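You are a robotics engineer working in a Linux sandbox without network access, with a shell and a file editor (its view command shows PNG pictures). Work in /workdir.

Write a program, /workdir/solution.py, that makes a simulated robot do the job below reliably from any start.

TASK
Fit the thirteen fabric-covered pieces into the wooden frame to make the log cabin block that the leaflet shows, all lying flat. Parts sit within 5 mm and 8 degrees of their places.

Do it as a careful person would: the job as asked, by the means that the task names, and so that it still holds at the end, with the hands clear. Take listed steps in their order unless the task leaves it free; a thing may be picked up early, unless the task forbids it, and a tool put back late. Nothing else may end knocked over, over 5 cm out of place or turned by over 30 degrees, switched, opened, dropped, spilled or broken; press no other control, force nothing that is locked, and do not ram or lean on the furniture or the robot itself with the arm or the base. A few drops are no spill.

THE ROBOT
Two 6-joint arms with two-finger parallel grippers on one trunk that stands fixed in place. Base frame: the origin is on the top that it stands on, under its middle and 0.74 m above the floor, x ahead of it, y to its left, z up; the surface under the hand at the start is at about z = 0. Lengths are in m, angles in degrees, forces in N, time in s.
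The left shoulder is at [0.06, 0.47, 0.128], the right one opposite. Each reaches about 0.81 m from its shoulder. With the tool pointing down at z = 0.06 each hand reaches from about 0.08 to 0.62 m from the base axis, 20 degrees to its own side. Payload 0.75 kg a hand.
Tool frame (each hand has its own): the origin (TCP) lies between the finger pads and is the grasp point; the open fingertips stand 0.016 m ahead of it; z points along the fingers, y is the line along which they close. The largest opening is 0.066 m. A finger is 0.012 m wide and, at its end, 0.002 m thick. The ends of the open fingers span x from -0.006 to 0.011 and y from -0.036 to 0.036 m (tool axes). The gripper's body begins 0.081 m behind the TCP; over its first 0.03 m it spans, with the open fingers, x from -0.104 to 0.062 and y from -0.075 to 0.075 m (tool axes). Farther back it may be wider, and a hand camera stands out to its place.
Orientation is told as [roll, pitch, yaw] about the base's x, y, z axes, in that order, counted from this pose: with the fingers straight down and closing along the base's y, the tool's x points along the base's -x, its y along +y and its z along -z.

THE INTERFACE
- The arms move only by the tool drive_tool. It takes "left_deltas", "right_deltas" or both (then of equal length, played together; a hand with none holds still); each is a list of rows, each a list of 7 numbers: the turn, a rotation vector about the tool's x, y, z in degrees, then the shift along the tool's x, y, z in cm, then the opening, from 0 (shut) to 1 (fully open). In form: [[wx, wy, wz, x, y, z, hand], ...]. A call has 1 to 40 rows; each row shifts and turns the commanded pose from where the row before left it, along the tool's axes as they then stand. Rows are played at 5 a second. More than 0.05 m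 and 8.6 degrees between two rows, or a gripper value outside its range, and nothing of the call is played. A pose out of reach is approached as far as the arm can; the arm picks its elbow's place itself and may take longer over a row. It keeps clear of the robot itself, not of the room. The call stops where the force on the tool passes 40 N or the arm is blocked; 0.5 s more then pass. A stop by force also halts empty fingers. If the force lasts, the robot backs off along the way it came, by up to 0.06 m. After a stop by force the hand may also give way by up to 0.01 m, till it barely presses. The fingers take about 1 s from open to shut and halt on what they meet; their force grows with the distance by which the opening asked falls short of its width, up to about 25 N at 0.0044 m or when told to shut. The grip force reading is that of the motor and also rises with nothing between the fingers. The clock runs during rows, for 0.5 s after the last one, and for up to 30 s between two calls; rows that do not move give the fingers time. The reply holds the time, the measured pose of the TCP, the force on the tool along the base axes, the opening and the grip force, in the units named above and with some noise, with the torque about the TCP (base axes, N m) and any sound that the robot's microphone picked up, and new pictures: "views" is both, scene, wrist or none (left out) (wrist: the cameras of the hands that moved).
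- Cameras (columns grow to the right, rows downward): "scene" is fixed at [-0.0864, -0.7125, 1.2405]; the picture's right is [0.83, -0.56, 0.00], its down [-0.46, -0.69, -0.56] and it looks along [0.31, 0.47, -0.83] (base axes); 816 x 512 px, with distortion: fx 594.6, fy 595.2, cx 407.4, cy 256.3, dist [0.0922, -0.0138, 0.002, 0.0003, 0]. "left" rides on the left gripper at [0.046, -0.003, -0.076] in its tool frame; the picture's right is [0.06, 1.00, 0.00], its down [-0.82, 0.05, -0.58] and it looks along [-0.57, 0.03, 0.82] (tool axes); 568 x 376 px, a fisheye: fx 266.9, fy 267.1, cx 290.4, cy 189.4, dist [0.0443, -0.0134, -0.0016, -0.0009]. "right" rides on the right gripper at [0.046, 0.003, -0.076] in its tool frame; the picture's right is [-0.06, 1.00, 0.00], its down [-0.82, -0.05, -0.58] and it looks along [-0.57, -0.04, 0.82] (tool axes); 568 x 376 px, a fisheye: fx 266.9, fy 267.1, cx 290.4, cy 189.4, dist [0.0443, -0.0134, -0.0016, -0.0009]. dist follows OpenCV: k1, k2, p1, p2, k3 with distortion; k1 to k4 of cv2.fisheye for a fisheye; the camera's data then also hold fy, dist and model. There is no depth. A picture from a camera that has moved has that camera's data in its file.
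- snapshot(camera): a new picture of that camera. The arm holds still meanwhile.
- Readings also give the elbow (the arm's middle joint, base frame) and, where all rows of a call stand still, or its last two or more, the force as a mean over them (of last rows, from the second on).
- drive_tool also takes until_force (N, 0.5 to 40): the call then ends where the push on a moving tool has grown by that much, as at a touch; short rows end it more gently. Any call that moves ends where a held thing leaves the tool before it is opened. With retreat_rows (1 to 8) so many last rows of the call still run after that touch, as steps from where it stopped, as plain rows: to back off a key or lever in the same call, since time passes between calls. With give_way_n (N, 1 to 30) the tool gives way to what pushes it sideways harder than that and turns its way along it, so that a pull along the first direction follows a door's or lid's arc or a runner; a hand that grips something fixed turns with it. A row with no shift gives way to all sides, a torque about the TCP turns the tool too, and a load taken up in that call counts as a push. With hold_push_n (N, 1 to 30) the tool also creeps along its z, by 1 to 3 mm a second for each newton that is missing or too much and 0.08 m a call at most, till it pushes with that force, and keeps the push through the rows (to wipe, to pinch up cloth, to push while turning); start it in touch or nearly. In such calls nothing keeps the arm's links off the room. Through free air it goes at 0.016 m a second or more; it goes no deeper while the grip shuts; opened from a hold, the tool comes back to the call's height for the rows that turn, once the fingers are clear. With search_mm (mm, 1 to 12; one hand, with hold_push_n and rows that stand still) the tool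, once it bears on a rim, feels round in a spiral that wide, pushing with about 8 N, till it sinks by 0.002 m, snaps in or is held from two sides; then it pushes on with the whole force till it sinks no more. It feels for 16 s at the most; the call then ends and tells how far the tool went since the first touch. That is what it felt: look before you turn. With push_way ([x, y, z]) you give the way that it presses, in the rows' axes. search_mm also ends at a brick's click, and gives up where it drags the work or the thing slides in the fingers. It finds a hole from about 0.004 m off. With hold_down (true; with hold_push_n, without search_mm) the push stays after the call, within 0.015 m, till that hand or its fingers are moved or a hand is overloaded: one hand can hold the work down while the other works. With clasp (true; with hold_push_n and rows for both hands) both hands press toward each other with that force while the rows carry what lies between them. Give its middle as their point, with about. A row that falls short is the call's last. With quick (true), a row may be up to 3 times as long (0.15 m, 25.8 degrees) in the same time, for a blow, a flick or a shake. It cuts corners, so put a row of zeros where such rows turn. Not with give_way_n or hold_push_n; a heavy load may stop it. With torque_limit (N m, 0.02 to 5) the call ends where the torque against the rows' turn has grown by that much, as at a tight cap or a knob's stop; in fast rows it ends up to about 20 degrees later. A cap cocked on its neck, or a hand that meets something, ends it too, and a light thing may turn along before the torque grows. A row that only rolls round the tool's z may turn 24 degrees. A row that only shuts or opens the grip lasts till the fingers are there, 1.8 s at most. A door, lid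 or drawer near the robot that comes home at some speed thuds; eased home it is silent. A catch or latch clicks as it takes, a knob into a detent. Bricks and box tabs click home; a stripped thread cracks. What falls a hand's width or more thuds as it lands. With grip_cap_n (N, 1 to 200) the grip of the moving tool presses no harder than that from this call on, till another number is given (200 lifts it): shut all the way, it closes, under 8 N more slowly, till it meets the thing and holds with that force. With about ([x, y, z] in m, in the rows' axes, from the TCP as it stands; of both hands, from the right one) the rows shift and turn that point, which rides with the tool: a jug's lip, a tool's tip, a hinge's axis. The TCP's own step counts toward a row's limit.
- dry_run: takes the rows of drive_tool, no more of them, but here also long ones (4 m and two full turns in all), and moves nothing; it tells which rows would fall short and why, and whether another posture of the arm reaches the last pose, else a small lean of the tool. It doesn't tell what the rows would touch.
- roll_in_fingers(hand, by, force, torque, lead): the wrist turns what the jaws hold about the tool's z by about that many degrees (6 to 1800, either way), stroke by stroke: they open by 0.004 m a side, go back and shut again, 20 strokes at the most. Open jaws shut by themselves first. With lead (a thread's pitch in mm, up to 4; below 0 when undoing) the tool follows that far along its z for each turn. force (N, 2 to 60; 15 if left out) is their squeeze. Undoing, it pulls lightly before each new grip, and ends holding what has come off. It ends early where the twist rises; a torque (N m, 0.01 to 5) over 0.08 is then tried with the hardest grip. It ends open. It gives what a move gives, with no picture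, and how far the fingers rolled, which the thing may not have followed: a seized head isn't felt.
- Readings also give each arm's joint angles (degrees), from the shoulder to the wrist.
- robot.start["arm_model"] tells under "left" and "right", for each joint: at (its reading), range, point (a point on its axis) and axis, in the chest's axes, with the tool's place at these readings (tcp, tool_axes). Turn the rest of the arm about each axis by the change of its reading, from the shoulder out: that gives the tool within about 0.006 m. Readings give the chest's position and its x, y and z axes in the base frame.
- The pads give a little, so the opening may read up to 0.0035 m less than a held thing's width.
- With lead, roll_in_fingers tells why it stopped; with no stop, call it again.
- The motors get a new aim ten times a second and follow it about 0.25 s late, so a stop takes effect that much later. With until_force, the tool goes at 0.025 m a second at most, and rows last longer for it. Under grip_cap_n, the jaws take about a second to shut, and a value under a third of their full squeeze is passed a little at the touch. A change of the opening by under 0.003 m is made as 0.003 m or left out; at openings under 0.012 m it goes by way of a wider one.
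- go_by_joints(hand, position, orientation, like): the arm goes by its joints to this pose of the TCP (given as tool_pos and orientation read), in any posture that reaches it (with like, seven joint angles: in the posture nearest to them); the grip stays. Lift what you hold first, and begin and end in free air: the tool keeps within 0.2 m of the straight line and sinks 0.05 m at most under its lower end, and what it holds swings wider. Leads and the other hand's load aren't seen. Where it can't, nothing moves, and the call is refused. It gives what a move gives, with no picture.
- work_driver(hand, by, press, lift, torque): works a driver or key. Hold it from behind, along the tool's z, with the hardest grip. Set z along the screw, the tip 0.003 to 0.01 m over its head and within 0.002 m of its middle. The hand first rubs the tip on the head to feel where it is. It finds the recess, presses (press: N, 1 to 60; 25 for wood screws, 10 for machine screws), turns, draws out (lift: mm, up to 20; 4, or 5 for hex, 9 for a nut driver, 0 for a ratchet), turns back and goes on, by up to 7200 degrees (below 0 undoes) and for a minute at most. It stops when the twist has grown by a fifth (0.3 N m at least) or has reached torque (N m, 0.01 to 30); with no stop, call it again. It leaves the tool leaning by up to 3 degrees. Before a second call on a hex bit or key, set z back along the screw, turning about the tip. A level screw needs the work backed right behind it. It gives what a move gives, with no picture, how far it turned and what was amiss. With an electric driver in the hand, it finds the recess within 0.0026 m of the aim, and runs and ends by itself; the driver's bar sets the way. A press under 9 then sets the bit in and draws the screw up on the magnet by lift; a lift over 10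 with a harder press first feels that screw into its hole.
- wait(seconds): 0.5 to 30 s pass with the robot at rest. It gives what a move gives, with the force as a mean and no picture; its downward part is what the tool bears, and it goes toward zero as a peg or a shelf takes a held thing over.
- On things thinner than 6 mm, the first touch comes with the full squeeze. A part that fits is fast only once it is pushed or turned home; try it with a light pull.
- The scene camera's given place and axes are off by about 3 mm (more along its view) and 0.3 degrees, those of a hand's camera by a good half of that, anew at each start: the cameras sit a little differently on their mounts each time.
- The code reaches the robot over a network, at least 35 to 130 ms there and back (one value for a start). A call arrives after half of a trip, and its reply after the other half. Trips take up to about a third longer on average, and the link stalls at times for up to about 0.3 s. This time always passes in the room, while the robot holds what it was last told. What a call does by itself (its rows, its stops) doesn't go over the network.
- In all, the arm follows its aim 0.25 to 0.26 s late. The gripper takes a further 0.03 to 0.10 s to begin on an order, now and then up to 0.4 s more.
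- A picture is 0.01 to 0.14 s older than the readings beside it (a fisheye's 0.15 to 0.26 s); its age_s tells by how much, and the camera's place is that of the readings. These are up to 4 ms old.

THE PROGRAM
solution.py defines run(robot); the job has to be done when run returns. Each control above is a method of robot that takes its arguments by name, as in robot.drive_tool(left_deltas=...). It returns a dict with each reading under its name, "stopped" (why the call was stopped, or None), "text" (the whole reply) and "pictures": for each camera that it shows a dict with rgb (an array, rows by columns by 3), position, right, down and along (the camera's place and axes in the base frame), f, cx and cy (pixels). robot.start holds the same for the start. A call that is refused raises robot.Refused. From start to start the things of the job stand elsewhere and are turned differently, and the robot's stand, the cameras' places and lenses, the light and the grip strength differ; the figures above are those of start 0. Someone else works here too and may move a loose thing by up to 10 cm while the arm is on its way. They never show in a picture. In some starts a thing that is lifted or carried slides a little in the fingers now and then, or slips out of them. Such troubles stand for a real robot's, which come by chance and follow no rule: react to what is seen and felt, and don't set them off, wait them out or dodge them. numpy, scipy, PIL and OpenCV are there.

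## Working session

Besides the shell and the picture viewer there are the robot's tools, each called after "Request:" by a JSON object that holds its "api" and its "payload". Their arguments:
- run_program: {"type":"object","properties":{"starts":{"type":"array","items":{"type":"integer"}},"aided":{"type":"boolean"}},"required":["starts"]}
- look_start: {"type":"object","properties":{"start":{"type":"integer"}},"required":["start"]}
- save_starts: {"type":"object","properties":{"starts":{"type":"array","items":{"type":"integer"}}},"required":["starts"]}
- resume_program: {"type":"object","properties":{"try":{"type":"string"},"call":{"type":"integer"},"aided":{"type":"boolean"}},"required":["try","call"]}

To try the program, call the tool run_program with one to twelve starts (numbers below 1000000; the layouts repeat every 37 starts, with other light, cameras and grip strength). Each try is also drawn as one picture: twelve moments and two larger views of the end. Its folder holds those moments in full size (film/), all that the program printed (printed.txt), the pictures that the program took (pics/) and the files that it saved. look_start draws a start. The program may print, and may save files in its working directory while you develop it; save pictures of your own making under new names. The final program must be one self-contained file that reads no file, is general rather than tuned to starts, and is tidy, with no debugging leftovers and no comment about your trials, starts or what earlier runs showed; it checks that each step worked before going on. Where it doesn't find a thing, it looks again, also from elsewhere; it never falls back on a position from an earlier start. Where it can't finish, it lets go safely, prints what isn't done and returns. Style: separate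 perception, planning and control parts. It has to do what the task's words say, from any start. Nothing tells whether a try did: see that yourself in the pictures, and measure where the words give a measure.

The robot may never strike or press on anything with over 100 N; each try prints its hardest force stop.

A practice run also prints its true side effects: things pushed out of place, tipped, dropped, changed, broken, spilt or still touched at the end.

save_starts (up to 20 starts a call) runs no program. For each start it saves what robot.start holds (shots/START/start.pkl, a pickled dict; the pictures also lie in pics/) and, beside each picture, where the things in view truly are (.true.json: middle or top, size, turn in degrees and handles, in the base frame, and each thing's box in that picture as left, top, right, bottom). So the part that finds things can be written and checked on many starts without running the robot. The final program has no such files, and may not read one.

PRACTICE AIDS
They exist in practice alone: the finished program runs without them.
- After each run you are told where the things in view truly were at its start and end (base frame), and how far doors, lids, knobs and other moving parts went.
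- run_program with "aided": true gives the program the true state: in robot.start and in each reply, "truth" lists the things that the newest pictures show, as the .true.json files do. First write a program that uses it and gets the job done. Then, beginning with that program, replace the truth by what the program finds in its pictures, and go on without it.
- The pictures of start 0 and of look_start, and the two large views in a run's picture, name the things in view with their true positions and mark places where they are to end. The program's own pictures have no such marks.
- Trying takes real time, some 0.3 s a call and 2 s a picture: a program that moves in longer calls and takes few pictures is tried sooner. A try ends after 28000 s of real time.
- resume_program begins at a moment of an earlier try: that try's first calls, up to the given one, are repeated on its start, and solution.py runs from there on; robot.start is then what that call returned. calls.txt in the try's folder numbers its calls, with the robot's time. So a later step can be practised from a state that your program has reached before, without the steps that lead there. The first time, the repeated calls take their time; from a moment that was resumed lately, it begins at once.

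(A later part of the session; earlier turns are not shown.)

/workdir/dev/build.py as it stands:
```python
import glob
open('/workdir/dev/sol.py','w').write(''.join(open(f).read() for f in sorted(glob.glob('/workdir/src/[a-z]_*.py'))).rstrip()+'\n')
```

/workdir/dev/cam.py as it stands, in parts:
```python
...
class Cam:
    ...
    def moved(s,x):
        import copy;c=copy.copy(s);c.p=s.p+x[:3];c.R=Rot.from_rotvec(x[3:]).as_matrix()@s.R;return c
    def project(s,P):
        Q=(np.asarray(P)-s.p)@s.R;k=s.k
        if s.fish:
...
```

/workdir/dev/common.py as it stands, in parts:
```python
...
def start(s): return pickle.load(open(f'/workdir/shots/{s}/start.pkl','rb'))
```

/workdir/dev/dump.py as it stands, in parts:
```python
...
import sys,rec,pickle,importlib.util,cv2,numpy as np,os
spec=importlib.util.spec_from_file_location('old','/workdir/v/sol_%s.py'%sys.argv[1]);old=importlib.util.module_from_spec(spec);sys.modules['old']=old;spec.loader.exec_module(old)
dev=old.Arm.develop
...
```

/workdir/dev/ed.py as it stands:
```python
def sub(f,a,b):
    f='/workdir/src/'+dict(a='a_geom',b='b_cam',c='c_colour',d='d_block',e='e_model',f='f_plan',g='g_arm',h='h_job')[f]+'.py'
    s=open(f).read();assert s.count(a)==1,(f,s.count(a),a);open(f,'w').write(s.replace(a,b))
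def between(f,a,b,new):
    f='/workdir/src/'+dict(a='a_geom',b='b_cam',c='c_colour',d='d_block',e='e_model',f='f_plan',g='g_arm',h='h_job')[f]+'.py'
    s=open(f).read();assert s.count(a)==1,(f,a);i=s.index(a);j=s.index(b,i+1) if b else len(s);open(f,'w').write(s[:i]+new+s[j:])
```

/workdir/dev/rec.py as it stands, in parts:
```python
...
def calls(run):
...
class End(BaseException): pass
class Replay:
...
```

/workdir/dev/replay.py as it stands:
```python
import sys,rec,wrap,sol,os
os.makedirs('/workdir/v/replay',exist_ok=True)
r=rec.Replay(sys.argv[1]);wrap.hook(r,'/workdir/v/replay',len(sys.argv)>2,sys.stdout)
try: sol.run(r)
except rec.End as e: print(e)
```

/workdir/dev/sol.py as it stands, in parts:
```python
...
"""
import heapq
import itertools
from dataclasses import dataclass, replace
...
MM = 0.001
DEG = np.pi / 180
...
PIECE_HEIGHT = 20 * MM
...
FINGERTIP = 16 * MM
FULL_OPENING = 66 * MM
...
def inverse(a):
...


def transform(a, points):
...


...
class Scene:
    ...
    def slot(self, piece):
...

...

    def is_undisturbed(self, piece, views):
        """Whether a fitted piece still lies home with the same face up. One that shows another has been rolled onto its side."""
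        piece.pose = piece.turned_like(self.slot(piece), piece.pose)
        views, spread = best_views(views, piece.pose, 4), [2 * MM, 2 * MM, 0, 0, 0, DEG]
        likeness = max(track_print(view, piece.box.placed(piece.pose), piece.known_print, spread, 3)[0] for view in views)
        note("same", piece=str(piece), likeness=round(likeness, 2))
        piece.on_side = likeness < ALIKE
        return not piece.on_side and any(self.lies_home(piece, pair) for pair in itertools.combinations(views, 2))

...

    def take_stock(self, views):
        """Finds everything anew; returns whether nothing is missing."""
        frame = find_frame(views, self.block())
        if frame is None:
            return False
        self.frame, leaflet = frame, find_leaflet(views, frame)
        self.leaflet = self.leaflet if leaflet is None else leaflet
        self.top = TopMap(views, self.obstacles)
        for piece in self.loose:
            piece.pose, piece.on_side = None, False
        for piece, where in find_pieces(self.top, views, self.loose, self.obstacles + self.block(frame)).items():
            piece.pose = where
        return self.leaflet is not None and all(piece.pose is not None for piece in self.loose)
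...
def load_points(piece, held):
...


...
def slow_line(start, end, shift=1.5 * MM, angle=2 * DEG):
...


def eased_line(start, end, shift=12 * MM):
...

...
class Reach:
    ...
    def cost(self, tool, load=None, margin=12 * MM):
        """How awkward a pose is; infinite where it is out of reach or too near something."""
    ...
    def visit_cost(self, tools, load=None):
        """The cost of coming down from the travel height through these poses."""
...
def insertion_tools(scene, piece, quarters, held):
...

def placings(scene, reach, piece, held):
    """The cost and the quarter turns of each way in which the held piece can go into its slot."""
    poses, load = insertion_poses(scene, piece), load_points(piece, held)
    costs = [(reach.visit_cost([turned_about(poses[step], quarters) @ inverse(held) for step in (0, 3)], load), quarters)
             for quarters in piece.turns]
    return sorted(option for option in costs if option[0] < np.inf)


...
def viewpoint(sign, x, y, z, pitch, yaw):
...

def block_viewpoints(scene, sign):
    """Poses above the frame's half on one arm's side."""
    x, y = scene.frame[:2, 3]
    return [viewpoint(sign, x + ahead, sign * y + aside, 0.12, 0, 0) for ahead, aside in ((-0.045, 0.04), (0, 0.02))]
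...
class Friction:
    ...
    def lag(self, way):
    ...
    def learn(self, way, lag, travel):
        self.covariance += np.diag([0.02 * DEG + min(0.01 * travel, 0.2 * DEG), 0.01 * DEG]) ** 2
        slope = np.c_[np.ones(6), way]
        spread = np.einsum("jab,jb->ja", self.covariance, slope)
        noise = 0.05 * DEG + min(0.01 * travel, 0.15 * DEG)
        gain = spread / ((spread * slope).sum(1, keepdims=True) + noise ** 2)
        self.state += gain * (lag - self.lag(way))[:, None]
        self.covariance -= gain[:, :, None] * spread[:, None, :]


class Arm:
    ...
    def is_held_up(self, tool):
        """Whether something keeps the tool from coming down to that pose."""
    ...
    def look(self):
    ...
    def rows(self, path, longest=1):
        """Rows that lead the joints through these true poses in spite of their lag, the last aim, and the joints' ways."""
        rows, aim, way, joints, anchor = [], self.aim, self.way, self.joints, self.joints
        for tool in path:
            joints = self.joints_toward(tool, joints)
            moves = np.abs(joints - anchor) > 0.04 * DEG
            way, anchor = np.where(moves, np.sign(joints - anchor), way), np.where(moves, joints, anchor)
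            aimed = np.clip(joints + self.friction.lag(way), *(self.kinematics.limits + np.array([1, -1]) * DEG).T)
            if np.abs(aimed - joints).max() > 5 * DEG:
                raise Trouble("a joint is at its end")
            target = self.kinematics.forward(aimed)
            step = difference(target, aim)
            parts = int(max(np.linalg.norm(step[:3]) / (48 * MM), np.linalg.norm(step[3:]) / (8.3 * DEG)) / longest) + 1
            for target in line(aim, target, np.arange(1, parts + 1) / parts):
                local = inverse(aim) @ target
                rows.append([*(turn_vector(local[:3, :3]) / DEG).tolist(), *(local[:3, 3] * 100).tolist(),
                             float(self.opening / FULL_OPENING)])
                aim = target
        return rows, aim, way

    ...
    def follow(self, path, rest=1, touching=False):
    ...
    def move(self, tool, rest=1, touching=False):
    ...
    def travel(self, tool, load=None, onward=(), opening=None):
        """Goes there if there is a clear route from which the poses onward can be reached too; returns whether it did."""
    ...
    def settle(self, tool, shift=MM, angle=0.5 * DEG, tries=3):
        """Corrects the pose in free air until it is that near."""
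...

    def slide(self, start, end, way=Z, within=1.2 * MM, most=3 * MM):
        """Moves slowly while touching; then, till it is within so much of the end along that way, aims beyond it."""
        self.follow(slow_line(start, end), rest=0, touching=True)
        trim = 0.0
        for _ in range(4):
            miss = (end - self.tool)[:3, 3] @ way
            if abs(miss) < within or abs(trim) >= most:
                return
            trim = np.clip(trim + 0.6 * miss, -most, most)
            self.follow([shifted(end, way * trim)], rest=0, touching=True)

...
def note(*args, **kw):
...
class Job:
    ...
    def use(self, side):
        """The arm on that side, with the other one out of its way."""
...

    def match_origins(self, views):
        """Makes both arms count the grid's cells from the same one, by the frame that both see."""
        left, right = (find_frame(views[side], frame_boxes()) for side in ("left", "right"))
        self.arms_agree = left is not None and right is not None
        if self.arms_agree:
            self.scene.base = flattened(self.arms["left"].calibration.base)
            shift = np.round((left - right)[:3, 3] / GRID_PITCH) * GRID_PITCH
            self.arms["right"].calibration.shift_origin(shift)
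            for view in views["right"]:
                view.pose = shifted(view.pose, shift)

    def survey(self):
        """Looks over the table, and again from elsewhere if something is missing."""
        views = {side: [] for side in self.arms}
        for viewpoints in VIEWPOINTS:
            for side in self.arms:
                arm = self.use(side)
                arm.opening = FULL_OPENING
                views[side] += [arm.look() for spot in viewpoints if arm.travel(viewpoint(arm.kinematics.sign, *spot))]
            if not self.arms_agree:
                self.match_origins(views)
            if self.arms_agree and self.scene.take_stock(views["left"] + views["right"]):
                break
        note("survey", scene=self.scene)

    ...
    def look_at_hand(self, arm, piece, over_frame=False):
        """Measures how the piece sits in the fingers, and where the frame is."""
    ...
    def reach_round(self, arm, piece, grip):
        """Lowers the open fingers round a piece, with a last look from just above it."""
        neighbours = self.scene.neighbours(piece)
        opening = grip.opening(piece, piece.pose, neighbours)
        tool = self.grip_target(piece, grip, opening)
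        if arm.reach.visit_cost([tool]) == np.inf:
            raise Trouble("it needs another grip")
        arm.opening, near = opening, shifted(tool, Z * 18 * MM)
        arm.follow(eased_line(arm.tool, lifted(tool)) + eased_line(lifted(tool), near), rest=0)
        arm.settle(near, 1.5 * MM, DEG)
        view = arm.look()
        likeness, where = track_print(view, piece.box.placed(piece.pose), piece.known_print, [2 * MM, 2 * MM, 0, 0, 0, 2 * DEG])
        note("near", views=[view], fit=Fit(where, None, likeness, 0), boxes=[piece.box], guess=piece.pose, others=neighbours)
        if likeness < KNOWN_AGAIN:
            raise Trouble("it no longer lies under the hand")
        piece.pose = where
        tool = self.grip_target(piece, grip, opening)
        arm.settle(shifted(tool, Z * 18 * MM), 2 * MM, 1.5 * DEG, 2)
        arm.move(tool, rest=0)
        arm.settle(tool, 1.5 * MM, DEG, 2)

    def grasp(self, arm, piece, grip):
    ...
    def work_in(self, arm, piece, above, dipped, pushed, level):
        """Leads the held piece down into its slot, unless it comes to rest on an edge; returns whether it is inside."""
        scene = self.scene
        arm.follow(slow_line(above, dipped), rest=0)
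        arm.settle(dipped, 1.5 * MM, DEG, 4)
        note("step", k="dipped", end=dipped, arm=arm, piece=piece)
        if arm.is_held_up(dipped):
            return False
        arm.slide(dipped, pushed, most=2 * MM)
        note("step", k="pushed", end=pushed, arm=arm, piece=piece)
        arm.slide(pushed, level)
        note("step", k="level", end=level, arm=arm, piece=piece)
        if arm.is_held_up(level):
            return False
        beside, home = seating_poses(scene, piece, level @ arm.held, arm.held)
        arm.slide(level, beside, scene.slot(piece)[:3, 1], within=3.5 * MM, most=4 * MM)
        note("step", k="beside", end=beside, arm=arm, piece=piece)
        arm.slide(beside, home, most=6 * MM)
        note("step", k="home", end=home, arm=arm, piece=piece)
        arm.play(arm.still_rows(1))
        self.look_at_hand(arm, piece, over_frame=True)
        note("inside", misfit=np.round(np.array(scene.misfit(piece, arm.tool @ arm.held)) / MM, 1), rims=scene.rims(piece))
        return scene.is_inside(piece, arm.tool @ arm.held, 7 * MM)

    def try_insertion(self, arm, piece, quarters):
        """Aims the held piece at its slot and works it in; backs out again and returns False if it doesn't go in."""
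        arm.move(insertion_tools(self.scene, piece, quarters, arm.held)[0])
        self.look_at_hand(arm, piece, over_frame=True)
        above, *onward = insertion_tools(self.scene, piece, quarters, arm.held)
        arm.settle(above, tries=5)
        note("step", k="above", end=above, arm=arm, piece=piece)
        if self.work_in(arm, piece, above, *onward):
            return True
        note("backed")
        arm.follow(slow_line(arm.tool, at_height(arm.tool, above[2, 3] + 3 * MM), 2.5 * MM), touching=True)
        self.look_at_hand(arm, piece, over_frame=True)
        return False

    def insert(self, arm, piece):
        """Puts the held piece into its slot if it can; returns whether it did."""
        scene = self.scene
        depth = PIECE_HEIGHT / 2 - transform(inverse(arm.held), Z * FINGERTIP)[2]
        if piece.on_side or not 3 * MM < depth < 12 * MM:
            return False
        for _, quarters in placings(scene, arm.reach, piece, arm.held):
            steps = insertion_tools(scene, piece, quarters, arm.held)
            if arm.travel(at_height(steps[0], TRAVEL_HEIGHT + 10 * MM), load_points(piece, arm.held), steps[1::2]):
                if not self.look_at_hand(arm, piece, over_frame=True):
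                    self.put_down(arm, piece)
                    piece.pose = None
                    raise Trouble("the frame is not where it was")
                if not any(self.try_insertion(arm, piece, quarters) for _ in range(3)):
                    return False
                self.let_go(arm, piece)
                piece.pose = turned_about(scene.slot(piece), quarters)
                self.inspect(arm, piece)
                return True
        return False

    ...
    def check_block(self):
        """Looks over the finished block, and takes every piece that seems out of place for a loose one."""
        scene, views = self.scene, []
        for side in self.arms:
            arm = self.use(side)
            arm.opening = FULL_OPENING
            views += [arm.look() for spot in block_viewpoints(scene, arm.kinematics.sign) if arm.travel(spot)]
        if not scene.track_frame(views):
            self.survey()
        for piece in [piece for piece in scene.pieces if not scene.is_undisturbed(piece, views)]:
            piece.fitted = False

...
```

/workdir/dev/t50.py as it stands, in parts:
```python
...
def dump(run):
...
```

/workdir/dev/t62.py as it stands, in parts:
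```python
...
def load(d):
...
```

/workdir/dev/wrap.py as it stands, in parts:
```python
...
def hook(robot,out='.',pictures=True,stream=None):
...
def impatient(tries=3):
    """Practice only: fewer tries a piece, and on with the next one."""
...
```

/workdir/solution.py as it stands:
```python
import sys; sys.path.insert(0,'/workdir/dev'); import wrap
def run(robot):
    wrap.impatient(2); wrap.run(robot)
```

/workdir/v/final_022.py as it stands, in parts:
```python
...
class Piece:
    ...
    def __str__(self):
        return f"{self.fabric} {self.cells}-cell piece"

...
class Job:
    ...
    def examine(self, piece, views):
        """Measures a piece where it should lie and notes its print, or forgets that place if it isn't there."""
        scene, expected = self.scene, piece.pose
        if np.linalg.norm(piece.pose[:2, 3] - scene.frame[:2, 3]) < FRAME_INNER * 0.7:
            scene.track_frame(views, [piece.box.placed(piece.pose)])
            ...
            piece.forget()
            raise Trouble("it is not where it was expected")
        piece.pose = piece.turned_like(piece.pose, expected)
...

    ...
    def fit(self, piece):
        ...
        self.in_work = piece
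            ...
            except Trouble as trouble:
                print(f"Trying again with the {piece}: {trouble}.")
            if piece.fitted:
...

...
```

```bash
cd /workdir
for d in runs/027_*; do echo "== $d: $(cat $d/said.txt 2>/dev/null | sed 's/Trying again with the //;s/-cell piece//;s/it is not where it was expected/NOTEXP/' | cut -c1-120 | tr '\n' '|' | cut -c1-700)"; done; tail -5 runs/027_start2030/printed.txt | cut -c1-300; tail -3 runs/027_start2030/notes.txt
```

```text
== runs/027_start1004: white 2: stopped in row 7 (left hand): the held thing left the tool; the commanded pose is now the measured one.|
== runs/027_start1033: yellow 4: NOTEXP.|yellow 4: NOTEXP.|yellow 3: NOTEXP.|yellow 3: NOTEXP.|teal 2: stopped in row 4 (right hand): the force on the tool passed its limit at 40 N (the readings are from after the s|teal 2: it does not sit in the fingers as it should.|white 1: it does not sit in the fingers as it should.|white 1: NOTEXP.|red 1: a joint is at its end.|red 1: a joint is at its end.|Could not go on: a joint is at its end.|Not fitted: yellow 4, yellow 3-cell piece, teal 3-cell piece, teal 2-cell piece, white 2-cell piece, white 1-cell piece,|
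== runs/027_start13: purple 4: NOTEXP.|yellow 3: it was not found.|yellow 3: it was not found.|teal 2: a joint is at its end.|teal 2: a joint is at its end.|white 2: there is no place to put it down.|white 2: there is no place to put it down.|white 1: there is no place to put it down.|white 1: there is no place to put it down.|red 1: there is no place to put it down.|red 1: there is no place to put it down.|Could not go on: there is no place to put it down.|Not fitted: yellow 3, teal 3-cell piece, teal 2-cell piece, white 2-cell piece, white 1-cell piece, red 1-cell piece|
== runs/027_start2013: yellow 3: it was not found.|yellow 3: it was not found.|teal 2: a joint is at its end.|teal 2: a joint is at its end.|white 2: a joint is at its end.|white 2: a joint is at its end.|white 1: a joint is at its end.|white 1: a joint is at its end.|red 1: a joint is at its end.|red 1: a joint is at its end.|Could not go on: a joint is at its end.|Not fitted: yellow 3, teal 3-cell piece, teal 2-cell piece, white 2-cell piece, white 1-cell piece, red 1-cell piece|
== runs/027_start2017: red 1: it needs another grip.|
== runs/027_start2023: purple 4: NOTEXP.|Not fitted: blue 7, pink 6-cell piece, pink 5-cell piece, yellow 3-cell piece, white 1-cell piece|
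== runs/027_start2030: 
== runs/027_start2037: yellow 4: NOTEXP.|
== runs/027_start2040: pink 5: it no longer lies under the hand.|pink 5: NOTEXP.|purple 4: the fingers did not shut on its sides.|yellow 4: a joint is at its end.|yellow 4: no arm reaches it.|yellow 3: stopped in row 4 (right hand): the force on the tool passed its limit at 40 N (the readings are from after the|yellow 3: stopped in row 4 (right hand): the force on the tool passed its limit at 40 N (the readings are from after the|teal 3: NOTEXP.|teal 3: no clear way to park an arm.|teal 2: no clear way to park an arm.|teal 2: no clear way to park an arm.|white 2: no arm reaches it.|white 2: no clear way to park an arm.|white 1: no clear way to park an arm.|white 1: no clear way to park an arm.|red 1: no clear way 
== runs/027_start2058: blue 7: the frame is not where it was.|yellow 3: NOTEXP.|
88 t134 candidate white 1-cell piece [492. 262.  11.] h0.25 q0.76 c0.18
88 t134 candidate white 1-cell piece [493. 226.  11.] h0.25 q0.68 c0.08
88 t134 survey missing ['pink 5-cell piece']
```

```bash
cd /workdir; ls -la runs/027_start2030 | head -20; tail -3 runs/027_start2030/calls.txt; free -m; dmesg 2>/dev/null | tail -3; cat dev/show; grep -v "candidate" runs/027_start2030/notes.txt | tail; grep -v "candidate\| step \| frame \| held \| same \| home \| near \| shut \|inside" runs/027_start2040/notes.txt | cut -c1-150 | head -40
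```

```text
total 12960
drwxr-xr-x  4 agent agent     4096 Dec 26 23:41 .
drwxr-xr-x 87 agent agent     4096 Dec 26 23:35 ..
-rw-r--r--  1 agent agent     1734 Jan  1  1970 calls.txt
drwxr-xr-x  2 agent agent     4096 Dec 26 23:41 film
-rw-r--r--  1 agent agent  1802365 Jan  1  1970 film.png
-rw-r--r--  1 agent agent 11412018 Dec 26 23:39 log.pkl
-rw-r--r--  1 agent agent     6375 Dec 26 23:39 notes.txt
drwxr-xr-x  2 agent agent     4096 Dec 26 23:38 pics
-rw-r--r--  1 agent agent        0 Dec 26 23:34 printed.txt
-rw-r--r--  1 agent agent      114 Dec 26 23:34 solution.py
-rw-r--r--  1 agent agent    13085 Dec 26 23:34 state000.pkl
87 134.4 s drive_tool
88 134.5 s snapshot
89 162.2 s dry_run
               total        used        free      shared  buff/cache   available
Mem:            3984         374        2950          13         905        3610
Swap:              0           0           0
#!/bin/bash
awk -v a=$2 -v b=$3 '$1>=a&&$1<=b' /workdir/runs/$1/notes.txt | grep -v candidate | grep -E -v "${4:-^$}" | cut -c1-150 | sed 's/np.float64//g; s/ rims=.*//; s/-cell piece//'; echo
38 t49 find frame q0.93 [318. -70.] 0.5
38 t49 find frame q0.89 [318. -44.] 0.7
38 t49 find frame q0.92 [318. -69.] 0.6
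38 t49 find leaflet q0.94 [522. -66.] -0.6
88 t134 find frame q0.92 [318. -70.] 0.6
88 t134 find leaflet q0.90 [522. -65.] -0.7
88 t134 survey missing ['pink 5-cell piece']
38 t49 find leaflet q0.98 [526.  23.] -3.7
38 t49 survey missing []
40 t77 plan blue 7-cell piece left direct 1 lean -8 along 0.00 twist 0 roll 0
43 t79 piece q0.93 n213 g11 [ 0.3 -0.6 -0.2|-4.65 -0.43 -0.12] c0.96 l0.97
81 t130 result piece=blue 7-cell piece misfit=[ 1.1 -0.6  0.4]
83 t138 plan blue 6-cell piece left direct 1 lean 0 along 0.00 twist 0 roll 0
86 t140 piece q0.98 n217 g11 [-0.2 -0.0  0.4|-0.48  0.13 -0.01] c0.96 l0.95
112 t170 result piece=blue 6-cell piece misfit=[ 0.7 -0.1 -0.2]
116 t184 plan pink 6-cell piece right direct 1 lean -8 along 0.00 twist 0 roll 0
119 t186 piece q0.95 n212 g11 [-0.4 -0.0 -0.1| 0.39  0.19 -0.12] c0.73 l0.94
148 t230 result piece=pink 6-cell piece misfit=[ 0.7 -0.5  0. ]
152 t246 plan pink 5-cell piece left direct 1 lean 8 along 0.00 twist 0 roll 0
155 t249 piece q0.95 n189 g11 [-0.8 -0.1 -0.7| 0.14 -1.64  0.11] c0.80 l0.93
157 t252 trouble piece=pink 5-cell piece why=it no longer lies under the hand
160 t256 plan pink 5-cell piece left direct 1 lean 8 along 0.00 twist 0 roll 0
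163 t259 piece q0.61 n109 g11 [-5.2 -18.7  0.6|-3.65  1.27 -0.22] c-1.53 l0.94
163 t259 trouble piece=pink 5-cell piece why=it is not where it was expected
167 t274 plan purple 5-cell piece right direct 1 lean -16 along 0.00 twist 0 roll 0
170 t277 piece q0.96 n191 g11 [-0.3  0.1 -0.0| 1.17 -0.27 -0.05] c0.88 l0.98
190 t315 backed 
205 t346 backed 
223 t382 backed 
231 t398 put down [ 0.1 -0.3 -0.3|-0.03 -0.07 -0.07] at=[320.  32.  20.]
237 t418 plan purple 5-cell piece left direct 1 lean -8 along 0.00 twist 0 roll 0
240 t420 piece q0.71 n140 g11 [-3.5 -0.4  2.3| 6.81  0.26  0.62] c0.87 l0.97
262 t466 backed 
279 t500 backed 
291 t526 backed 
298 t541 put down [ 0.5 -0.1  0.1| 0.07 -0.08  0.19] at=[321.  32.  20.]
302 t546 plan purple 5-cell piece left direct 1 lean -8 along 0.00 twist 0 roll 0
305 t549 piece q0.83 n193 g11 [-0.9  0.5  2.6|-2.31  0.00  0.53] c0.88 l0.97
321 t578 backed 
331 t602 backed 
345 t631 backed 
353 t647 put down [-0.0  0.8 -0.7| 0.12  0.23  0.14] at=[321.  32.  20.]
357 t653 plan purple 5-cell piece left direct 1 lean -8 along 0.00 twist 0 roll 0
360 t656 piece q0.80 n186 g11 [-2.0 -1.3  1.0|-3.04  0.26  0.20] c0.88 l0.95
380 t691 backed 
390 t714 backed 
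402 t740 backed 
```

```bash
cd /workdir/dev; (/usr/bin/time -v python3 replay.py 027_start2030 2>&1 | grep -v candidate | grep -i "maximum res\|elapsed\|survey\|diverged\|ends\|Error") ; for r in 13 2013; do grep -n "trouble" ../runs/027_start$r/notes.txt | sed -n 1,6p | cut -c1-120; done; grep -n "trouble" ../runs/027_start1033/notes.txt | tail -3| cut -c1-120;  grep -n "trouble" ../runs/027_start2040/notes.txt | sed -n 4,10p| cut -c1-120
```

```text
199:311 t548 trouble piece=purple 4-cell piece why=it is not where it was expected
337:586 t1031 trouble piece=yellow 3-cell piece why=it was not found
376:674 t1187 trouble piece=yellow 3-cell piece why=it was not found
572:1065 t1933 trouble piece=teal 2-cell piece why=a joint is at its end
584:1103 t2007 trouble piece=teal 2-cell piece why=a joint is at its end
585:1105 t2010 trouble piece=white 2-cell piece why=there is no place to put it down
302:517 t842 trouble piece=yellow 3-cell piece why=it was not found
341:605 t993 trouble piece=yellow 3-cell piece why=it was not found
521:981 t1668 trouble piece=teal 2-cell piece why=a joint is at its end
522:982 t1670 trouble piece=teal 2-cell piece why=a joint is at its end
523:983 t1671 trouble piece=white 2-cell piece why=a joint is at its end
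524:984 t1673 trouble piece=white 2-cell piece why=a joint is at its end
790:1572 t2838 trouble piece=white 1-cell piece why=it is not where it was expected
827:1666 t3028 trouble piece=red 1-cell piece why=a joint is at its end
828:1667 t3030 trouble piece=red 1-cell piece why=a joint is at its end
477:843 t1593 trouble piece=yellow 4-cell piece why=a joint is at its end
478:843 t1593 trouble piece=yellow 4-cell piece why=no arm reaches it
496:883 t1668 trouble piece=yellow 3-cell piece why=stopped in row 4 (right hand): the force on the tool passed its limi
515:940 t1770 trouble piece=yellow 3-cell piece why=stopped in row 4 (right hand): the force on the tool passed its limi
519:958 t1797 trouble piece=teal 3-cell piece why=it is not where it was expected
548:999 t1876 trouble piece=teal 3-cell piece why=no clear way to park an arm
549:999 t1876 trouble piece=teal 2-cell piece why=no clear way to park an arm
```

```bash
cd /workdir/dev; python3 - <<'E' 2>&1 | tail -4
import sys,rec,wrap,sol,os,resource,time
r=rec.Replay('027_start2030');wrap.hook(r,'/workdir/v/replay',False,open('/dev/null','w'));t=time.time()
try: sol.run(r)
except rec.End as e: print(e)
print(resource.getrusage(resource.RUSAGE_SELF).ru_maxrss/1024,'MB',time.time()-t)
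E
cat > jt.py <<'E'
"""joints per call: RUN a b"""
import sys,rec,numpy as np
run,a,b=sys.argv[1],int(sys.argv[2]),int(sys.argv[3])
for n,(name,kw,r) in enumerate(rec.calls(run)):
    if n>b: break
    if n<a: continue
    if isinstance(r,str): print(n,name,'refused',r[:100]);continue
    side='left' if 'left_deltas' in kw else 'right'
    if name=='dry_run': print(n,'dry',side,r['text'][:130].replace('\n',' ')) if 'short' in r['text'] else None
    elif name=='drive_tool': print(n,side[0],len(kw[side+'_deltas']),np.round(np.array(r[side+'_tool_pos'])*1000),np.round(r[side+'_orientation']),np.round(np.array(r[side+'_joint angles'])[[0,1,3,4,5,6]]),r['stopped'] or ('SHORT '+r['text'][:150] if 'short' in r['text'] else ''))
E
python3 jt.py 027_start2013 972 983; ./show 027_start2013 955 982 "frame|held"; python3 jt.py 027_start13 1058 1066;python3 jt.py 027_start2040 836 843; python3 -c "
import pickle;print(pickle.load(open('/workdir/shots/0/start.pkl','rb'))['arm_model']['left']['range'])"
```

```text
log ends
568.44140625 MB 52.79476046562195
972 r 21 [326. -18.  58.] [-1.  8.  1.] [57. 42. 58.  6. 85. 55.] 
973 r 4 [325. -17.  54.] [-1.  8.  2.] [57. 43. 58.  6. 84. 54.] 
974 r 4 [326. -16.  53.] [-1.  8.  2.] [57. 43. 58.  6. 84. 54.] 
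975 r 4 [328. -17.  53.] [-0.  8.  2.] [57. 43. 58.  6. 84. 54.] 
976 r 4 [329. -17.  53.] [-0.  7.  2.] [57. 43. 58.  6. 84. 54.] 
977 r 12 [340. -28.  65.] [-2.  8.  0.] [56. 43. 56.  5. 88. 55.] 
979 r 11 [347. -36.  58.] [-2. 37. -1.] [ 47.  66.  20.  29. 119.  56.] 
981 r 4 [333. -30.  58.] [-2. 39. -0.] [ 48.  68.  16.  31. 121.  58.] 
982 r 4 [332. -30.  58.] [-2. 39. -0.] [ 48.  68.  16.  32. 122.  58.] 
983 r 4 [332. -30.  58.] [-2. 39. -0.] [ 48.  68.  16.  32. 122.  58.] 
958 t1630 near q0.93 n0 g0 [-0.2 -0.1 -0.0| 0.00  0.00 -0.02]
962 t1636 shut gap=0.0235
971 t1648 step above [ 0.5 -0.2 -1.0| 0.08 -0.18 -0.17] F[11. 16.  0.]
976 t1659 step dipped [-1.7  4.8  7.6| 1.16 -0.59  0.22] F[-5.  1. 20.]
976 t1659 backed 
981 t1668 trouble piece=teal 2 why=a joint is at its end
982 t1670 trouble piece=teal 2 why=a joint is at its end

1058 l 4 [349.  86.  76.] [  -1.  -25. -172.] [  45.   40.   63.   19.   94. -128.] 
1060 l 4 [350.  90.  72.] [  -2.  -24. -172.] [  45.   40.   64.   18.   94. -129.] 
1061 l 4 [348.  89.  71.] [  -2.  -25. -172.] [  45.   40.   63.   18.   94. -129.] 
1062 l 4 [347.  88.  72.] [  -2.  -24. -172.] [  46.   40.   63.   18.   94. -128.] 
1063 l 4 [347.  88.  74.] [  -2.  -24. -172.] [  46.   39.   63.   18.   94. -129.] 
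1064 l 4 [349.  90.  73.] [  -2.  -25. -172.] [  45.   40.   63.   18.   94. -129.] 
1065 l 21 [352.  88.  60.] [  -0.  -24. -173.] [  45.   40.   65.   18.   90. -130.] 
1066 l 4 [352.  87.  59.] [  -0.  -24. -173.] [  45.   40.   66.   19.   90. -130.] 
836 l 3 [460. 184.  27.] [ -2. -10. -57.] [ 34.  29.  89.   6.  54. -27.] 
837 l 1 [460. 184.  25.] [ -2.  -9. -56.] [ 34.  29.  89.   6.  55. -27.] 
838 l 7 [458. 184.  85.] [ -2. -10. -57.] [ 34.  24.  84.   6.  64. -26.] 
840 l 6 [488. 213.  98.] [ -2.  -2. -57.] [ 30.  30.  71.   2.  78. -28.] 
842 l 6 [459. 182.  84.] [ -2.  -1. -58.] [ 35.  30.  75.   2.  75. -23.] 
[[-175.0, 175.0], [-104.0, 70.0], [0.0, 0.0], [2.0, 178.0], [-175.0, 175.0], [-105.0, 126.0], [-175.0, 175.0]]
```

```bash
cd /workdir/dev; ./show 027_start13 1035 1106 "frame|candidate|find" | cut -c1-140; ./show 027_start2013 964 981 "frame" | grep held;  ./show 027_start2040 838 843; ./show 027_start2023 600 700 "frame" | cut -c1-100 | grep -A3 "blue 7\|pink 6\|pink 5\|yellow 3\|white 1" | grep -v "^--" | head -40
```

```text
1036 t1869 put down [ 0.4 -0.7  0.1| 0.01 -0.09 -0.11] at=[199. -39.  10.]
1042 t1890 plan teal 2 left direct 1 lean 8 along 0.00 twist 0 roll 0
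1045 t1892 piece q0.95 n93 g11 [ 1.4 -1.2  2.9|-2.13 -1.11 -0.21] c0.95 l0.98
1047 t1895 near q0.99 n0 g1 [ 0.2  0.1 -0.0| 0.00  0.00 -0.06]
1051 t1901 shut gap=0.0234
1053 t1903 held q0.96 n0 g1 [ 0.1  0.3 -0.2|-0.05 -0.41 -0.10] hand [-0.6  0.3 18.4| 0.04 -8.56  0.10]
1057 t1917 held q0.94 n0 g0 [ 0.2 -0.0 -0.3| 0.01 -0.52  0.01] hand [-0.8  0.3 18.6| 0.00 -9.08  0.09]
1059 t1919 held q0.99 n0 g0 [ 0.1  0.0 -0.2| 0.00 -0.30 -0.03] hand [-0.9  0.3 18.8| 0.01 -9.37  0.12]
1064 t1928 step above [ 0.2  0.3  0.3|-0.02  0.18 -0.14] F[-7.  9.  0.]
1065 t1933 trouble piece=teal 2 why=a joint is at its end
1076 t1958 put down [-2.9 -1.4  2.3|-0.30  0.21 -0.25] at=[192.  35.  10.]
1080 t1965 plan teal 2 left direct 1 lean 8 along 0.00 twist 0 roll 0
1083 t1967 piece q0.89 n112 g11 [-0.9 -1.1 -1.7|-2.18 -0.49  0.17] c0.95 l0.98
1085 t1970 near q0.97 n0 g1 [-0.0 -0.1  0.0|-0.00 -0.00 -0.21]
1089 t1976 shut gap=0.0234
1091 t1978 held q0.93 n0 g1 [ 0.8  0.2 -0.6|-0.05 -1.26 -0.23] hand [-1.4  0.2 17.3| 0.04 -9.30  0.23]
1095 t1992 held q0.92 n0 g0 [-0.2 -0.0  0.2| 0.00  0.53  0.02] hand [-1.2  0.2 17.2| 0.02 -8.77  0.21]
1097 t1994 held q0.99 n0 g0 [ 0.1 -0.0 -0.2|-0.04 -0.45  0.03] hand [-1.4  0.2 17.3| 0.06 -9.22  0.18]
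1102 t2002 step above [ 1.4 -0.4  1.3|-0.18 -0.09 -0.03] F[ 0.  2. -6.]
1103 t2007 trouble piece=teal 2 why=a joint is at its end
1105 t2010 trouble piece=white 2 why=there is no place to put it down
1106 t2015 trouble piece=white 2 why=there is no place to put it down

964 t1638 held q0.87 n0 g0 [ 1.4  0.3 -0.6| 0.08 -0.48 -0.16] hand [-1.5  0.3 17.5|-0.04 23.09  0.17]
967 t1642 held q0.93 n0 g1 [-1.3  0.1 -1.4| 0.02  3.91 -0.02] hand [ 0.2  0.4 18.3|-0.05 27.00  0.20]
969 t1644 held q0.96 n0 g1 [ 0.4 -0.0 -0.3|-0.12 -0.26  0.07] hand [ 0.0  0.4 18.7| 0.06 26.74  0.10]
978 t1662 held q0.84 n0 g1 [-4.4  0.1  7.6| 0.11 -28.92 -0.29] hand [ 0.5  0.4  9.9|-0.03 -2.18  0.42]
980 t1666 held q0.93 n0 g1 [-0.0 -0.1  0.6| 0.05 -1.64  0.10] hand [ 0.6  0.4  9.3|-0.04 -3.82  0.32]
840 t1590 plan yellow 4 left direct 1 lean 0 along 0.00 twist 0 roll 0
843 t1593 piece q0.96 n160 g11 [ 0.2 -0.3  3.1|-0.11  0.41 -0.07] c0.52 l0.93
843 t1593 trouble piece=yellow 4 why=a joint is at its end
843 t1593 trouble piece=yellow 4 why=no arm reaches it

600 t1058 result piece=white 1 misfit=[ 0.5 -0.6 -0.5]
602 t1066 plan red 1 left direct 1 lean 0 along 0.00 twist 0 roll 0
605 t1070 piece q0.93 n77 g11 [-0.3 -0.8 -0.6|-5.79 -0.64 -0.40] c1.00 l0.99
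607 t1072 near q0.97 n0 g1 [ 0.3 -0.2 -0.0| 0.00 -0.00 -0.47]
644 t1137 same piece=blue 7 likeness=0.93
644 t1137 home q0.99 n188 g11 [ 0.4  0.2 -0.1|-0.83 -0.09  0.00] c0.00 l0.95
644 t1137 same piece=blue 6 likeness=0.96
644 t1137 home q1.00 n98 g11 [-0.2  0.3 -0.3| 0.05 -0.06 -0.02] c0.95 l0.97
644 t1137 same piece=pink 6 likeness=0.94
644 t1137 home q0.91 n14 g11 [ 6.0  1.0 -8.4| 0.00 -0.01 -0.07] c0.50 l0.00
644 t1137 same piece=pink 5 likeness=0.94
644 t1137 home q0.97 n68 g11 [-1.7 -0.1  0.0|-0.42  0.31  0.28] c0.00 l0.98
644 t1137 same piece=purple 5 likeness=0.92
644 t1137 home q0.97 n11 g11 [ 1.0  0.4 -0.1|-2.00  0.17  0.18] c0.58 l0.96
644 t1137 same piece=yellow 3 likeness=0.87
644 t1137 home q0.84 n18 g11 [-1.9 -2.0 -3.6| 0.01  7.61 -3.78] c0.93 l0.91
644 t1137 same piece=teal 3 likeness=0.96
644 t1137 home q1.00 n25 g11 [ 0.9  1.0  0.1|-0.43  0.17  0.52] c0.97 l0.96
644 t1137 same piece=white 1 likeness=0.99
644 t1137 home q1.00 n17 g11 [-2.6  2.8 -6.6|-0.02  0.03  0.88] c1.00 l0.15
644 t1137 same piece=red 1 likeness=0.99
644 t1137 home q0.91 n20 g11 [-2.1 -0.9  0.0| 0.08  0.61 -0.37] c1.00 l0.97
```

```bash
cd /workdir/dev; python3 - <<'E'
import pickle,glob,sol,numpy as np
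np.set_printoptions(precision=1,suppress=True,linewidth=160)
for r in ('13',):
    for f in sorted(glob.glob(f'/workdir/runs/027_start{r}/state*.pkl'),key=lambda f:int(f.split('state')[-1][:-4]))[-7::2]:
        j=pickle.load(open(f,'rb'));print(f[-13:],*[(a.friction.state/sol.DEG).T.ravel() for a in j.arms.values()])
A=[]
for r in ('2017','2023','2037','1004','2058'):
    for f in glob.glob(f'/workdir/runs/027_start{r}/state*.pkl'):
        j=pickle.load(open(f,'rb'));A+=[(a.friction.state/sol.DEG).T.ravel() for a in j.arms.values()]
print(np.percentile(A,[0,2,98,100],axis=0))
# first miss at 'dipped'
import rec,re
M=[]
for run in ['027_start'+r for r in ('2017','2023','2037','1004','2058')]+['016_start11','016_start12','016_start14','016_start16']:
    z={}
    for n,(name,kw,r) in enumerate(rec.calls(run)):
        if name=='drive_tool' and not isinstance(r,str): z[n]=r[('left' if 'left_deltas' in kw else 'right')+'_tool_pos'][2]*1000
    for l in open(f'/workdir/runs/{run}/notes.txt'):
        if 'step above' in l: a=int(l.split()[0])
        if 'step dipped' in l:
            b=int(l.split()[0]);m=float(re.findall(r'-?\d+\.\d',l.split('[')[1])[2]);M.append([z[min(a+k,b)]-z[b]+m for k in (1,2,3,5)])
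M=np.array(M);print(len(M));print(np.percentile(M,[0,5,50,95,99,100],axis=0));print(M[M.max(1)>2.5])
E
```

```text
/state749.pkl [ 0.2 -0.8  0.7  0.4 -0.6 -0.   0.3  0.8  0.4  0.1  0.2  0.3] [ 1.  -0.5 -0.4 -1.2  0.1  0.8  0.3  0.4  0.4  0.1  0.1  0.3]
/state878.pkl [ 0.6 -1.4  2.3  0.6 -1.7  0.3  0.4  0.9  0.5  0.1  0.2  0.3] [ 1.  -0.5 -0.4 -1.2  0.1  0.8  0.3  0.4  0.4  0.1  0.1  0.3]
state1017.pkl [ 0.7 -1.5  2.9  0.8 -2.   0.   0.4  0.9  0.3  0.2  0.2  0.3] [ 1.  -0.5 -0.4 -1.2  0.1  0.8  0.3  0.4  0.4  0.1  0.1  0.3]
state1078.pkl [ 1.  -1.7  2.5  0.8 -1.9  0.3  0.4  0.9  0.4  0.2  0.2  0.3] [ 0.5 -0.2 -0.2 -0.6 -0.   0.5  0.3  0.5  0.5  0.1  0.1  0.2]
[[-0.3 -1.6 -0.9 -1.3 -1.3 -0.8  0.1  0.4  0.3  0.  -0.1  0.1]
 [-0.2 -1.3 -0.7 -0.9 -1.  -0.5  0.1  0.5  0.3  0.  -0.1  0.1]
 [ 1.   0.4  1.3  1.2  0.7  1.   0.3  0.8  0.6  0.3  0.2  0.4]
 [ 1.   0.6  2.1  1.5  0.9  1.   0.3  0.8  0.6  0.3  0.2  0.4]]
122
[[-1.5 -4.5 -5.9 -1.8]
 [-1.1 -1.6 -1.4 -1.2]
 [ 0.9  0.1  0.1  0.1]
 [ 4.1  1.5  1.5  1.4]
 [ 4.7  2.   1.9  1.9]
 [ 5.2  2.3  1.9  4.8]]
[[ 2.6  0.5  0.5  0.5]
 [ 4.1 -1.4 -1.4 -1.4]
 [ 3.7  0.5  0.5  0.5]
 [ 4.4  1.4  0.3  0.3]
 [ 4.1  0.   0.   0. ]
 [ 3.2  1.2  1.2  1.2]
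 [ 2.8 -0.1  1.6  0.1]
 [-0.5 -4.5 -5.9  4.8]
 [ 2.8 -1.6 -1.6 -0.7]
 [ 2.6  0.   0.   0. ]
 [ 2.6  2.3 -1.1 -1.1]
 [ 2.9  1.   1.   1. ]
 [ 4.8 -1.2 -2.3 -1.8]
 [ 2.9  0.8  0.8  0.8]
 [ 3.2  0.5  0.5  0.5]
 [ 3.1 -0.1 -0.1 -0.1]
 [ 2.8 -0.5 -0.5 -0.5]
 [ 4.4  0.9  0.9  0.9]
 [ 2.6  2.   0.4  0.4]
 [ 4.4  1.  -0.2 -0.2]
 [ 5.2  1.2 -0.9  0.4]]
```

```bash
cd /workdir/dev; python3 jt.py 027_start2040 950 999 | tail -12 | cut -c1-260; grep -l "SHORT\|fell short" ../runs/0[12]*/said.txt; python3 jt.py 027_start1004 635 660 | cut -c1-260
```

```text
965 l 14 [441. 335. 230.] [-2.  1.  3.] [18.  9. 78.  2. 94. 22.] 
968 l 14 [314. 498. 247.] [-2. -1.  3.] [ -8. -20. 107.   3.  92.  -5.] 
971 r 24 [ 339. -110.  205.] [-2. -0. -5.] [53. 20. 66. -1. 95. 57.] 
974 r 9 [215. -88. 245.] [ 1. -1. -5.] [68. 10. 74. -1. 95. 73.] 
977 r 14 [ 159. -198.  240.] [-1. 25. -5.] [ 56.  -6.  98.  21. 101.  62.] 
980 r 14 [ 231. -305.  239.] [ 1. -1. -5.] [ 44. -24. 112.  -0.  91.  49.] 
983 r 14 [ 444. -289.  223.] [-0.  2. -5.] [25. 14. 72.  1. 96. 30.] 
986 r 15 [ 316. -468.  241.] [ 0. -1. -5.] [  0. -20. 108.   0.  91.   5.] 
989 l 18 [136. 233. 196.] [  0.  16. -27.] [ 65. -12. 111.   9.  94.  38.] 
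992 l 15 [272. 283. 193.] [-1.  0.  3.] [ 40. -14. 112.   1.  82.  44.] 
995 l 14 [466. 379. 187.] [-2.  0.  4.] [12. 11. 84.  2. 85. 15.] 
998 l 11 [422. 542. 189.] [-2. -0.  4.] [-13.   2.  94.   2.  83.  -9.] 
../runs/012_start56/said.txt
../runs/014_start37/said.txt
../runs/014_start56/said.txt
635 r 5 [295.  57. 100.] [  0. -16.  85.] [ 64.  37.  61.   7.  67. -23.] 
638 r 40 [ 319. -493.  240.] [ 1. -1. -4.] [ -6. -19. 108.   1.  91.  -2.] 
640 l 26 [281.  98. 119.] [-1.  1.  4.] [59. 16. 89.  2. 74. 62.] 
643 l 6 [327.  80. 121.] [-1.  1.  4.] [55. 24. 76.  2. 79. 58.] 
646 l 27 [318. 466. 244.] [-3. -1.  3.] [ -2. -20. 107.   3.  92.   2.] 
648 r 37 [284.  22. 119.] [-0. -1. -4.] [66. 40. 50. -1. 90. 70.] 
651 r 6 [326.  38. 129.] [ 1. -1. -4.] [ 63.  56.  18.  -1. 105.  66.] 
654 r 38 [ 314. -490.  228.] [ 1. -0. -4.] [ -6. -20. 110.   1.  90.  -2.] 
```

```bash
cd /workdir/dev; cat > e74.py <<'E'
from ed import *
sub('a','import heapq\n','import copy\nimport heapq\n')
sub('g','''        self.state += gain * (lag - self.lag(way))[:, None]
''','''        self.state = np.clip(self.state + gain * (lag - self.lag(way))[:, None], (-2.2 * DEG, 0), (2.2 * DEG, 1.1 * DEG))
''')
sub('g','''            aimed = np.clip(joints + self.friction.lag(way), *(self.kinematics.limits + np.array([1, -1]) * DEG).T)
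            if np.abs(aimed - joints).max() > 5 * DEG:
''','''            aimed = np.clip(joints + self.friction.lag(way), *(self.kinematics.limits + np.array([1, -1]) * DEG).T)
            if np.abs(aimed - joints).max() > 6 * DEG:
''')
sub('g','''    def slide(self, start''','''    def lower(self, path, shift, angle):
        """Follows a path down and settles at its end; False if something holds the tool up, which then isn't taken for lag."""
        friction = copy.deepcopy(self.friction)
        self.follow(path, rest=0)
        self.settle(path[-1], shift, angle, 2)
        if self.is_held_up(path[-1]):
            self.friction = friction
        return not self.is_held_up(path[-1])

    def slide(self, start''')
sub('h','''        arm.move(tool, rest=0)
        arm.settle(tool, 1.5 * MM, DEG, 2)
''','''        arm.lower(eased_line(arm.tool, tool), 1.5 * MM, DEG)
''')
sub('h','''        arm.follow(slow_line(above, dipped), rest=0)
        arm.settle(dipped, 1.5 * MM, DEG, 4)
        note("step", k="dipped", end=dipped, arm=arm, piece=piece)
        if arm.is_held_up(dipped):
            return False
''','''        if not arm.lower(slow_line(above, dipped), 1.5 * MM, DEG):
            note("step", k="blocked", end=dipped, arm=arm, piece=piece)
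            return False
        arm.settle(dipped, 1.5 * MM, DEG, 2)
        note("step", k="dipped", end=dipped, arm=arm, piece=piece)
''')
sub('h','''        arm.move(insertion_tools(self.scene, piece, quarters, arm.held)[0])
        self.look_at_hand(arm, piece, over_frame=True)
''','''        steps = insertion_tools(self.scene, piece, quarters, arm.held)
        if not sits_well(piece, arm.held) or arm.reach.visit_cost(steps[::3], load_points(piece, arm.held)) == np.inf:
            return False
        arm.move(steps[0])
        self.look_at_hand(arm, piece, over_frame=True)
''')
sub('h','''        depth = PIECE_HEIGHT / 2 - transform(inverse(arm.held), Z * FINGERTIP)[2]
        if piece.on_side or not 3 * MM < depth < 12 * MM:
''','''        if not sits_well(piece, arm.held):
''')
sub('f','''def placings(scene''','''def sits_well(piece, held):
    """Whether a held piece is flat side down, and gripped deep enough to hold and high enough to go into its slot."""
    depth = PIECE_HEIGHT / 2 - transform(inverse(held), Z * FINGERTIP)[2]
    return not piece.on_side and 3 * MM < depth < 12 * MM


def placings(scene''')
between('f','def block_viewpoints',None,'''def block_viewpoints(scene, reaches):
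    """Four poses above the frame, shared out among the arms that reach them best."""
    x, y = scene.frame[:2, 3]
    spots = [viewpoint(1, x + ahead, y + way * aside, 0.12, 0, 0) for way in (1, -1) for ahead, aside in ((-0.045, 0.04), (0, 0.02))]
    takers = [min(reaches, key=lambda side: reaches[side].cost(spot) - reaches[side].kinematics.sign * (spot[1, 3] - y)) for spot in spots]
    return {side: [spot for spot, taker in zip(spots, takers) if taker == side] for side in reaches}


''')
sub('h','''                arm = self.use(side)
                arm.opening = FULL_OPENING
                views[side] += [arm.look() for spot in viewpoints if arm.travel(viewpoint(arm.kinematics.sign, *spot))]
''','''                views[side] += self.look_from(side, [viewpoint(self.arms[side].kinematics.sign, *spot) for spot in viewpoints])
''')
sub('h','''    def match_origins(''','''    def look_from(self, side, spots):
        """The views of an arm from those of these poses that it gets to."""
        arm, views = self.use(side), []
        arm.opening = FULL_OPENING
        for spot in spots:
            try:
                views += [arm.look()] if arm.travel(spot) else []
            except Trouble as trouble:
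                print(f"Leaving out a view: {trouble}.")
        return views

    def match_origins(''')
sub('h','''        scene, views = self.scene, []
        for side in self.arms:
            arm = self.use(side)
            arm.opening = FULL_OPENING
            views += [arm.look() for spot in block_viewpoints(scene, arm.kinematics.sign) if arm.travel(spot)]
''','''        scene = self.scene
        views = [view for side, spots in block_viewpoints(scene, self.reaches).items() if spots for view in self.look_from(side, spots)]
''')
E
python3 e74.py; python3 build.py; cat > dump2.py <<'E'
"""Replays a run with its own version and saves the inputs of the perception steps: VERSION RUN..."""
import sys,importlib.util,pickle,copy,os,cv2,numpy as np
spec=importlib.util.spec_from_file_location('sol','/workdir/v/sol_%s.py'%sys.argv[1]);sol=importlib.util.module_from_spec(spec);sys.modules['sol']=sol;spec.loader.exec_module(sol)
import rec,wrap
if sys.argv[2].startswith('027'): wrap.impatient(2)
dev=sol.Arm.develop
def develop(self,p):
    v=dev(self,p);v.mat=self.mat;v.side=self.side;v.n=R.n;return v
sol.Arm.develop=develop
def pk(v): return dict(png=cv2.imencode('.png',v.rgb)[1],pose=v.pose,focal=v.focal,centre=v.centre,lens=v.lens,open=cv2.imencode('.png',v.open)[1],mat=v.mat,side=v.side,n=v.n,on_grid=v.on_grid)
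def sc(s):
    top,s.top=s.top,None;r=pickle.dumps(s);s.top=top;return r
def spy(name):
    f=getattr(sol.Scene,name)
    def g(s,*a):
        views=a[-1];c=dict(kind=name,n=R.n,scene=sc(s),views=[pk(v) for v in views],piece=s.pieces.index(a[0]) if len(a)>1 else None,truth=dict(T))
        c['result']=r=f(s,*a);c['after']=sc(s)
        if name!='is_undisturbed' or c['piece']==0: pickle.dump(c,F);F.flush()
        if name=='take_stock':
            K[0]+=1
            if K[0]>=6: raise rec.End('enough')
        return r
    setattr(sol.Scene,name,g)
for n in('take_stock','measure','is_undisturbed'): spy(n)
os.makedirs('/workdir/v/cases',exist_ok=True);sol.print=lambda *a:None
class Rp(rec.Replay):
    def __getattr__(s,name):
        c=super().__getattr__(name)
        def call(**kw):
            r=c(**kw)
            for t in r.get('truth') or (): 
                if 'size' in t: T[t['name'],tuple(t['size']),tuple(t['centre'])]=(s.n,t)
            return r
        return call
for run in sys.argv[2:]:
    R=Rp(run);F=open('/workdir/v/cases/%s.pkl'%run,'wb');T={};K=[0]
    try: sol.run(R)
    except rec.End as e: print(run,e,R.n)
    else: print(run,'done',R.n)
E
(python3 dump2.py 023 027_start2058 027_start13 027_start2017 027_start2030 027_start2037 > ../v/d1.txt 2>&1 &) ; (python3 dump2.py 023 027_start1033 027_start2013 027_start2023 027_start1004 027_start2040 > ../v/d2.txt 2>&1 &); sleep 500; cat ../v/d1.txt ../v/d2.txt; du -sh ../v/cases; df -h /workdir | tail -1
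```

```text
354M	../v/cases
/dev/vda        252G   13G   69G  16% /
```

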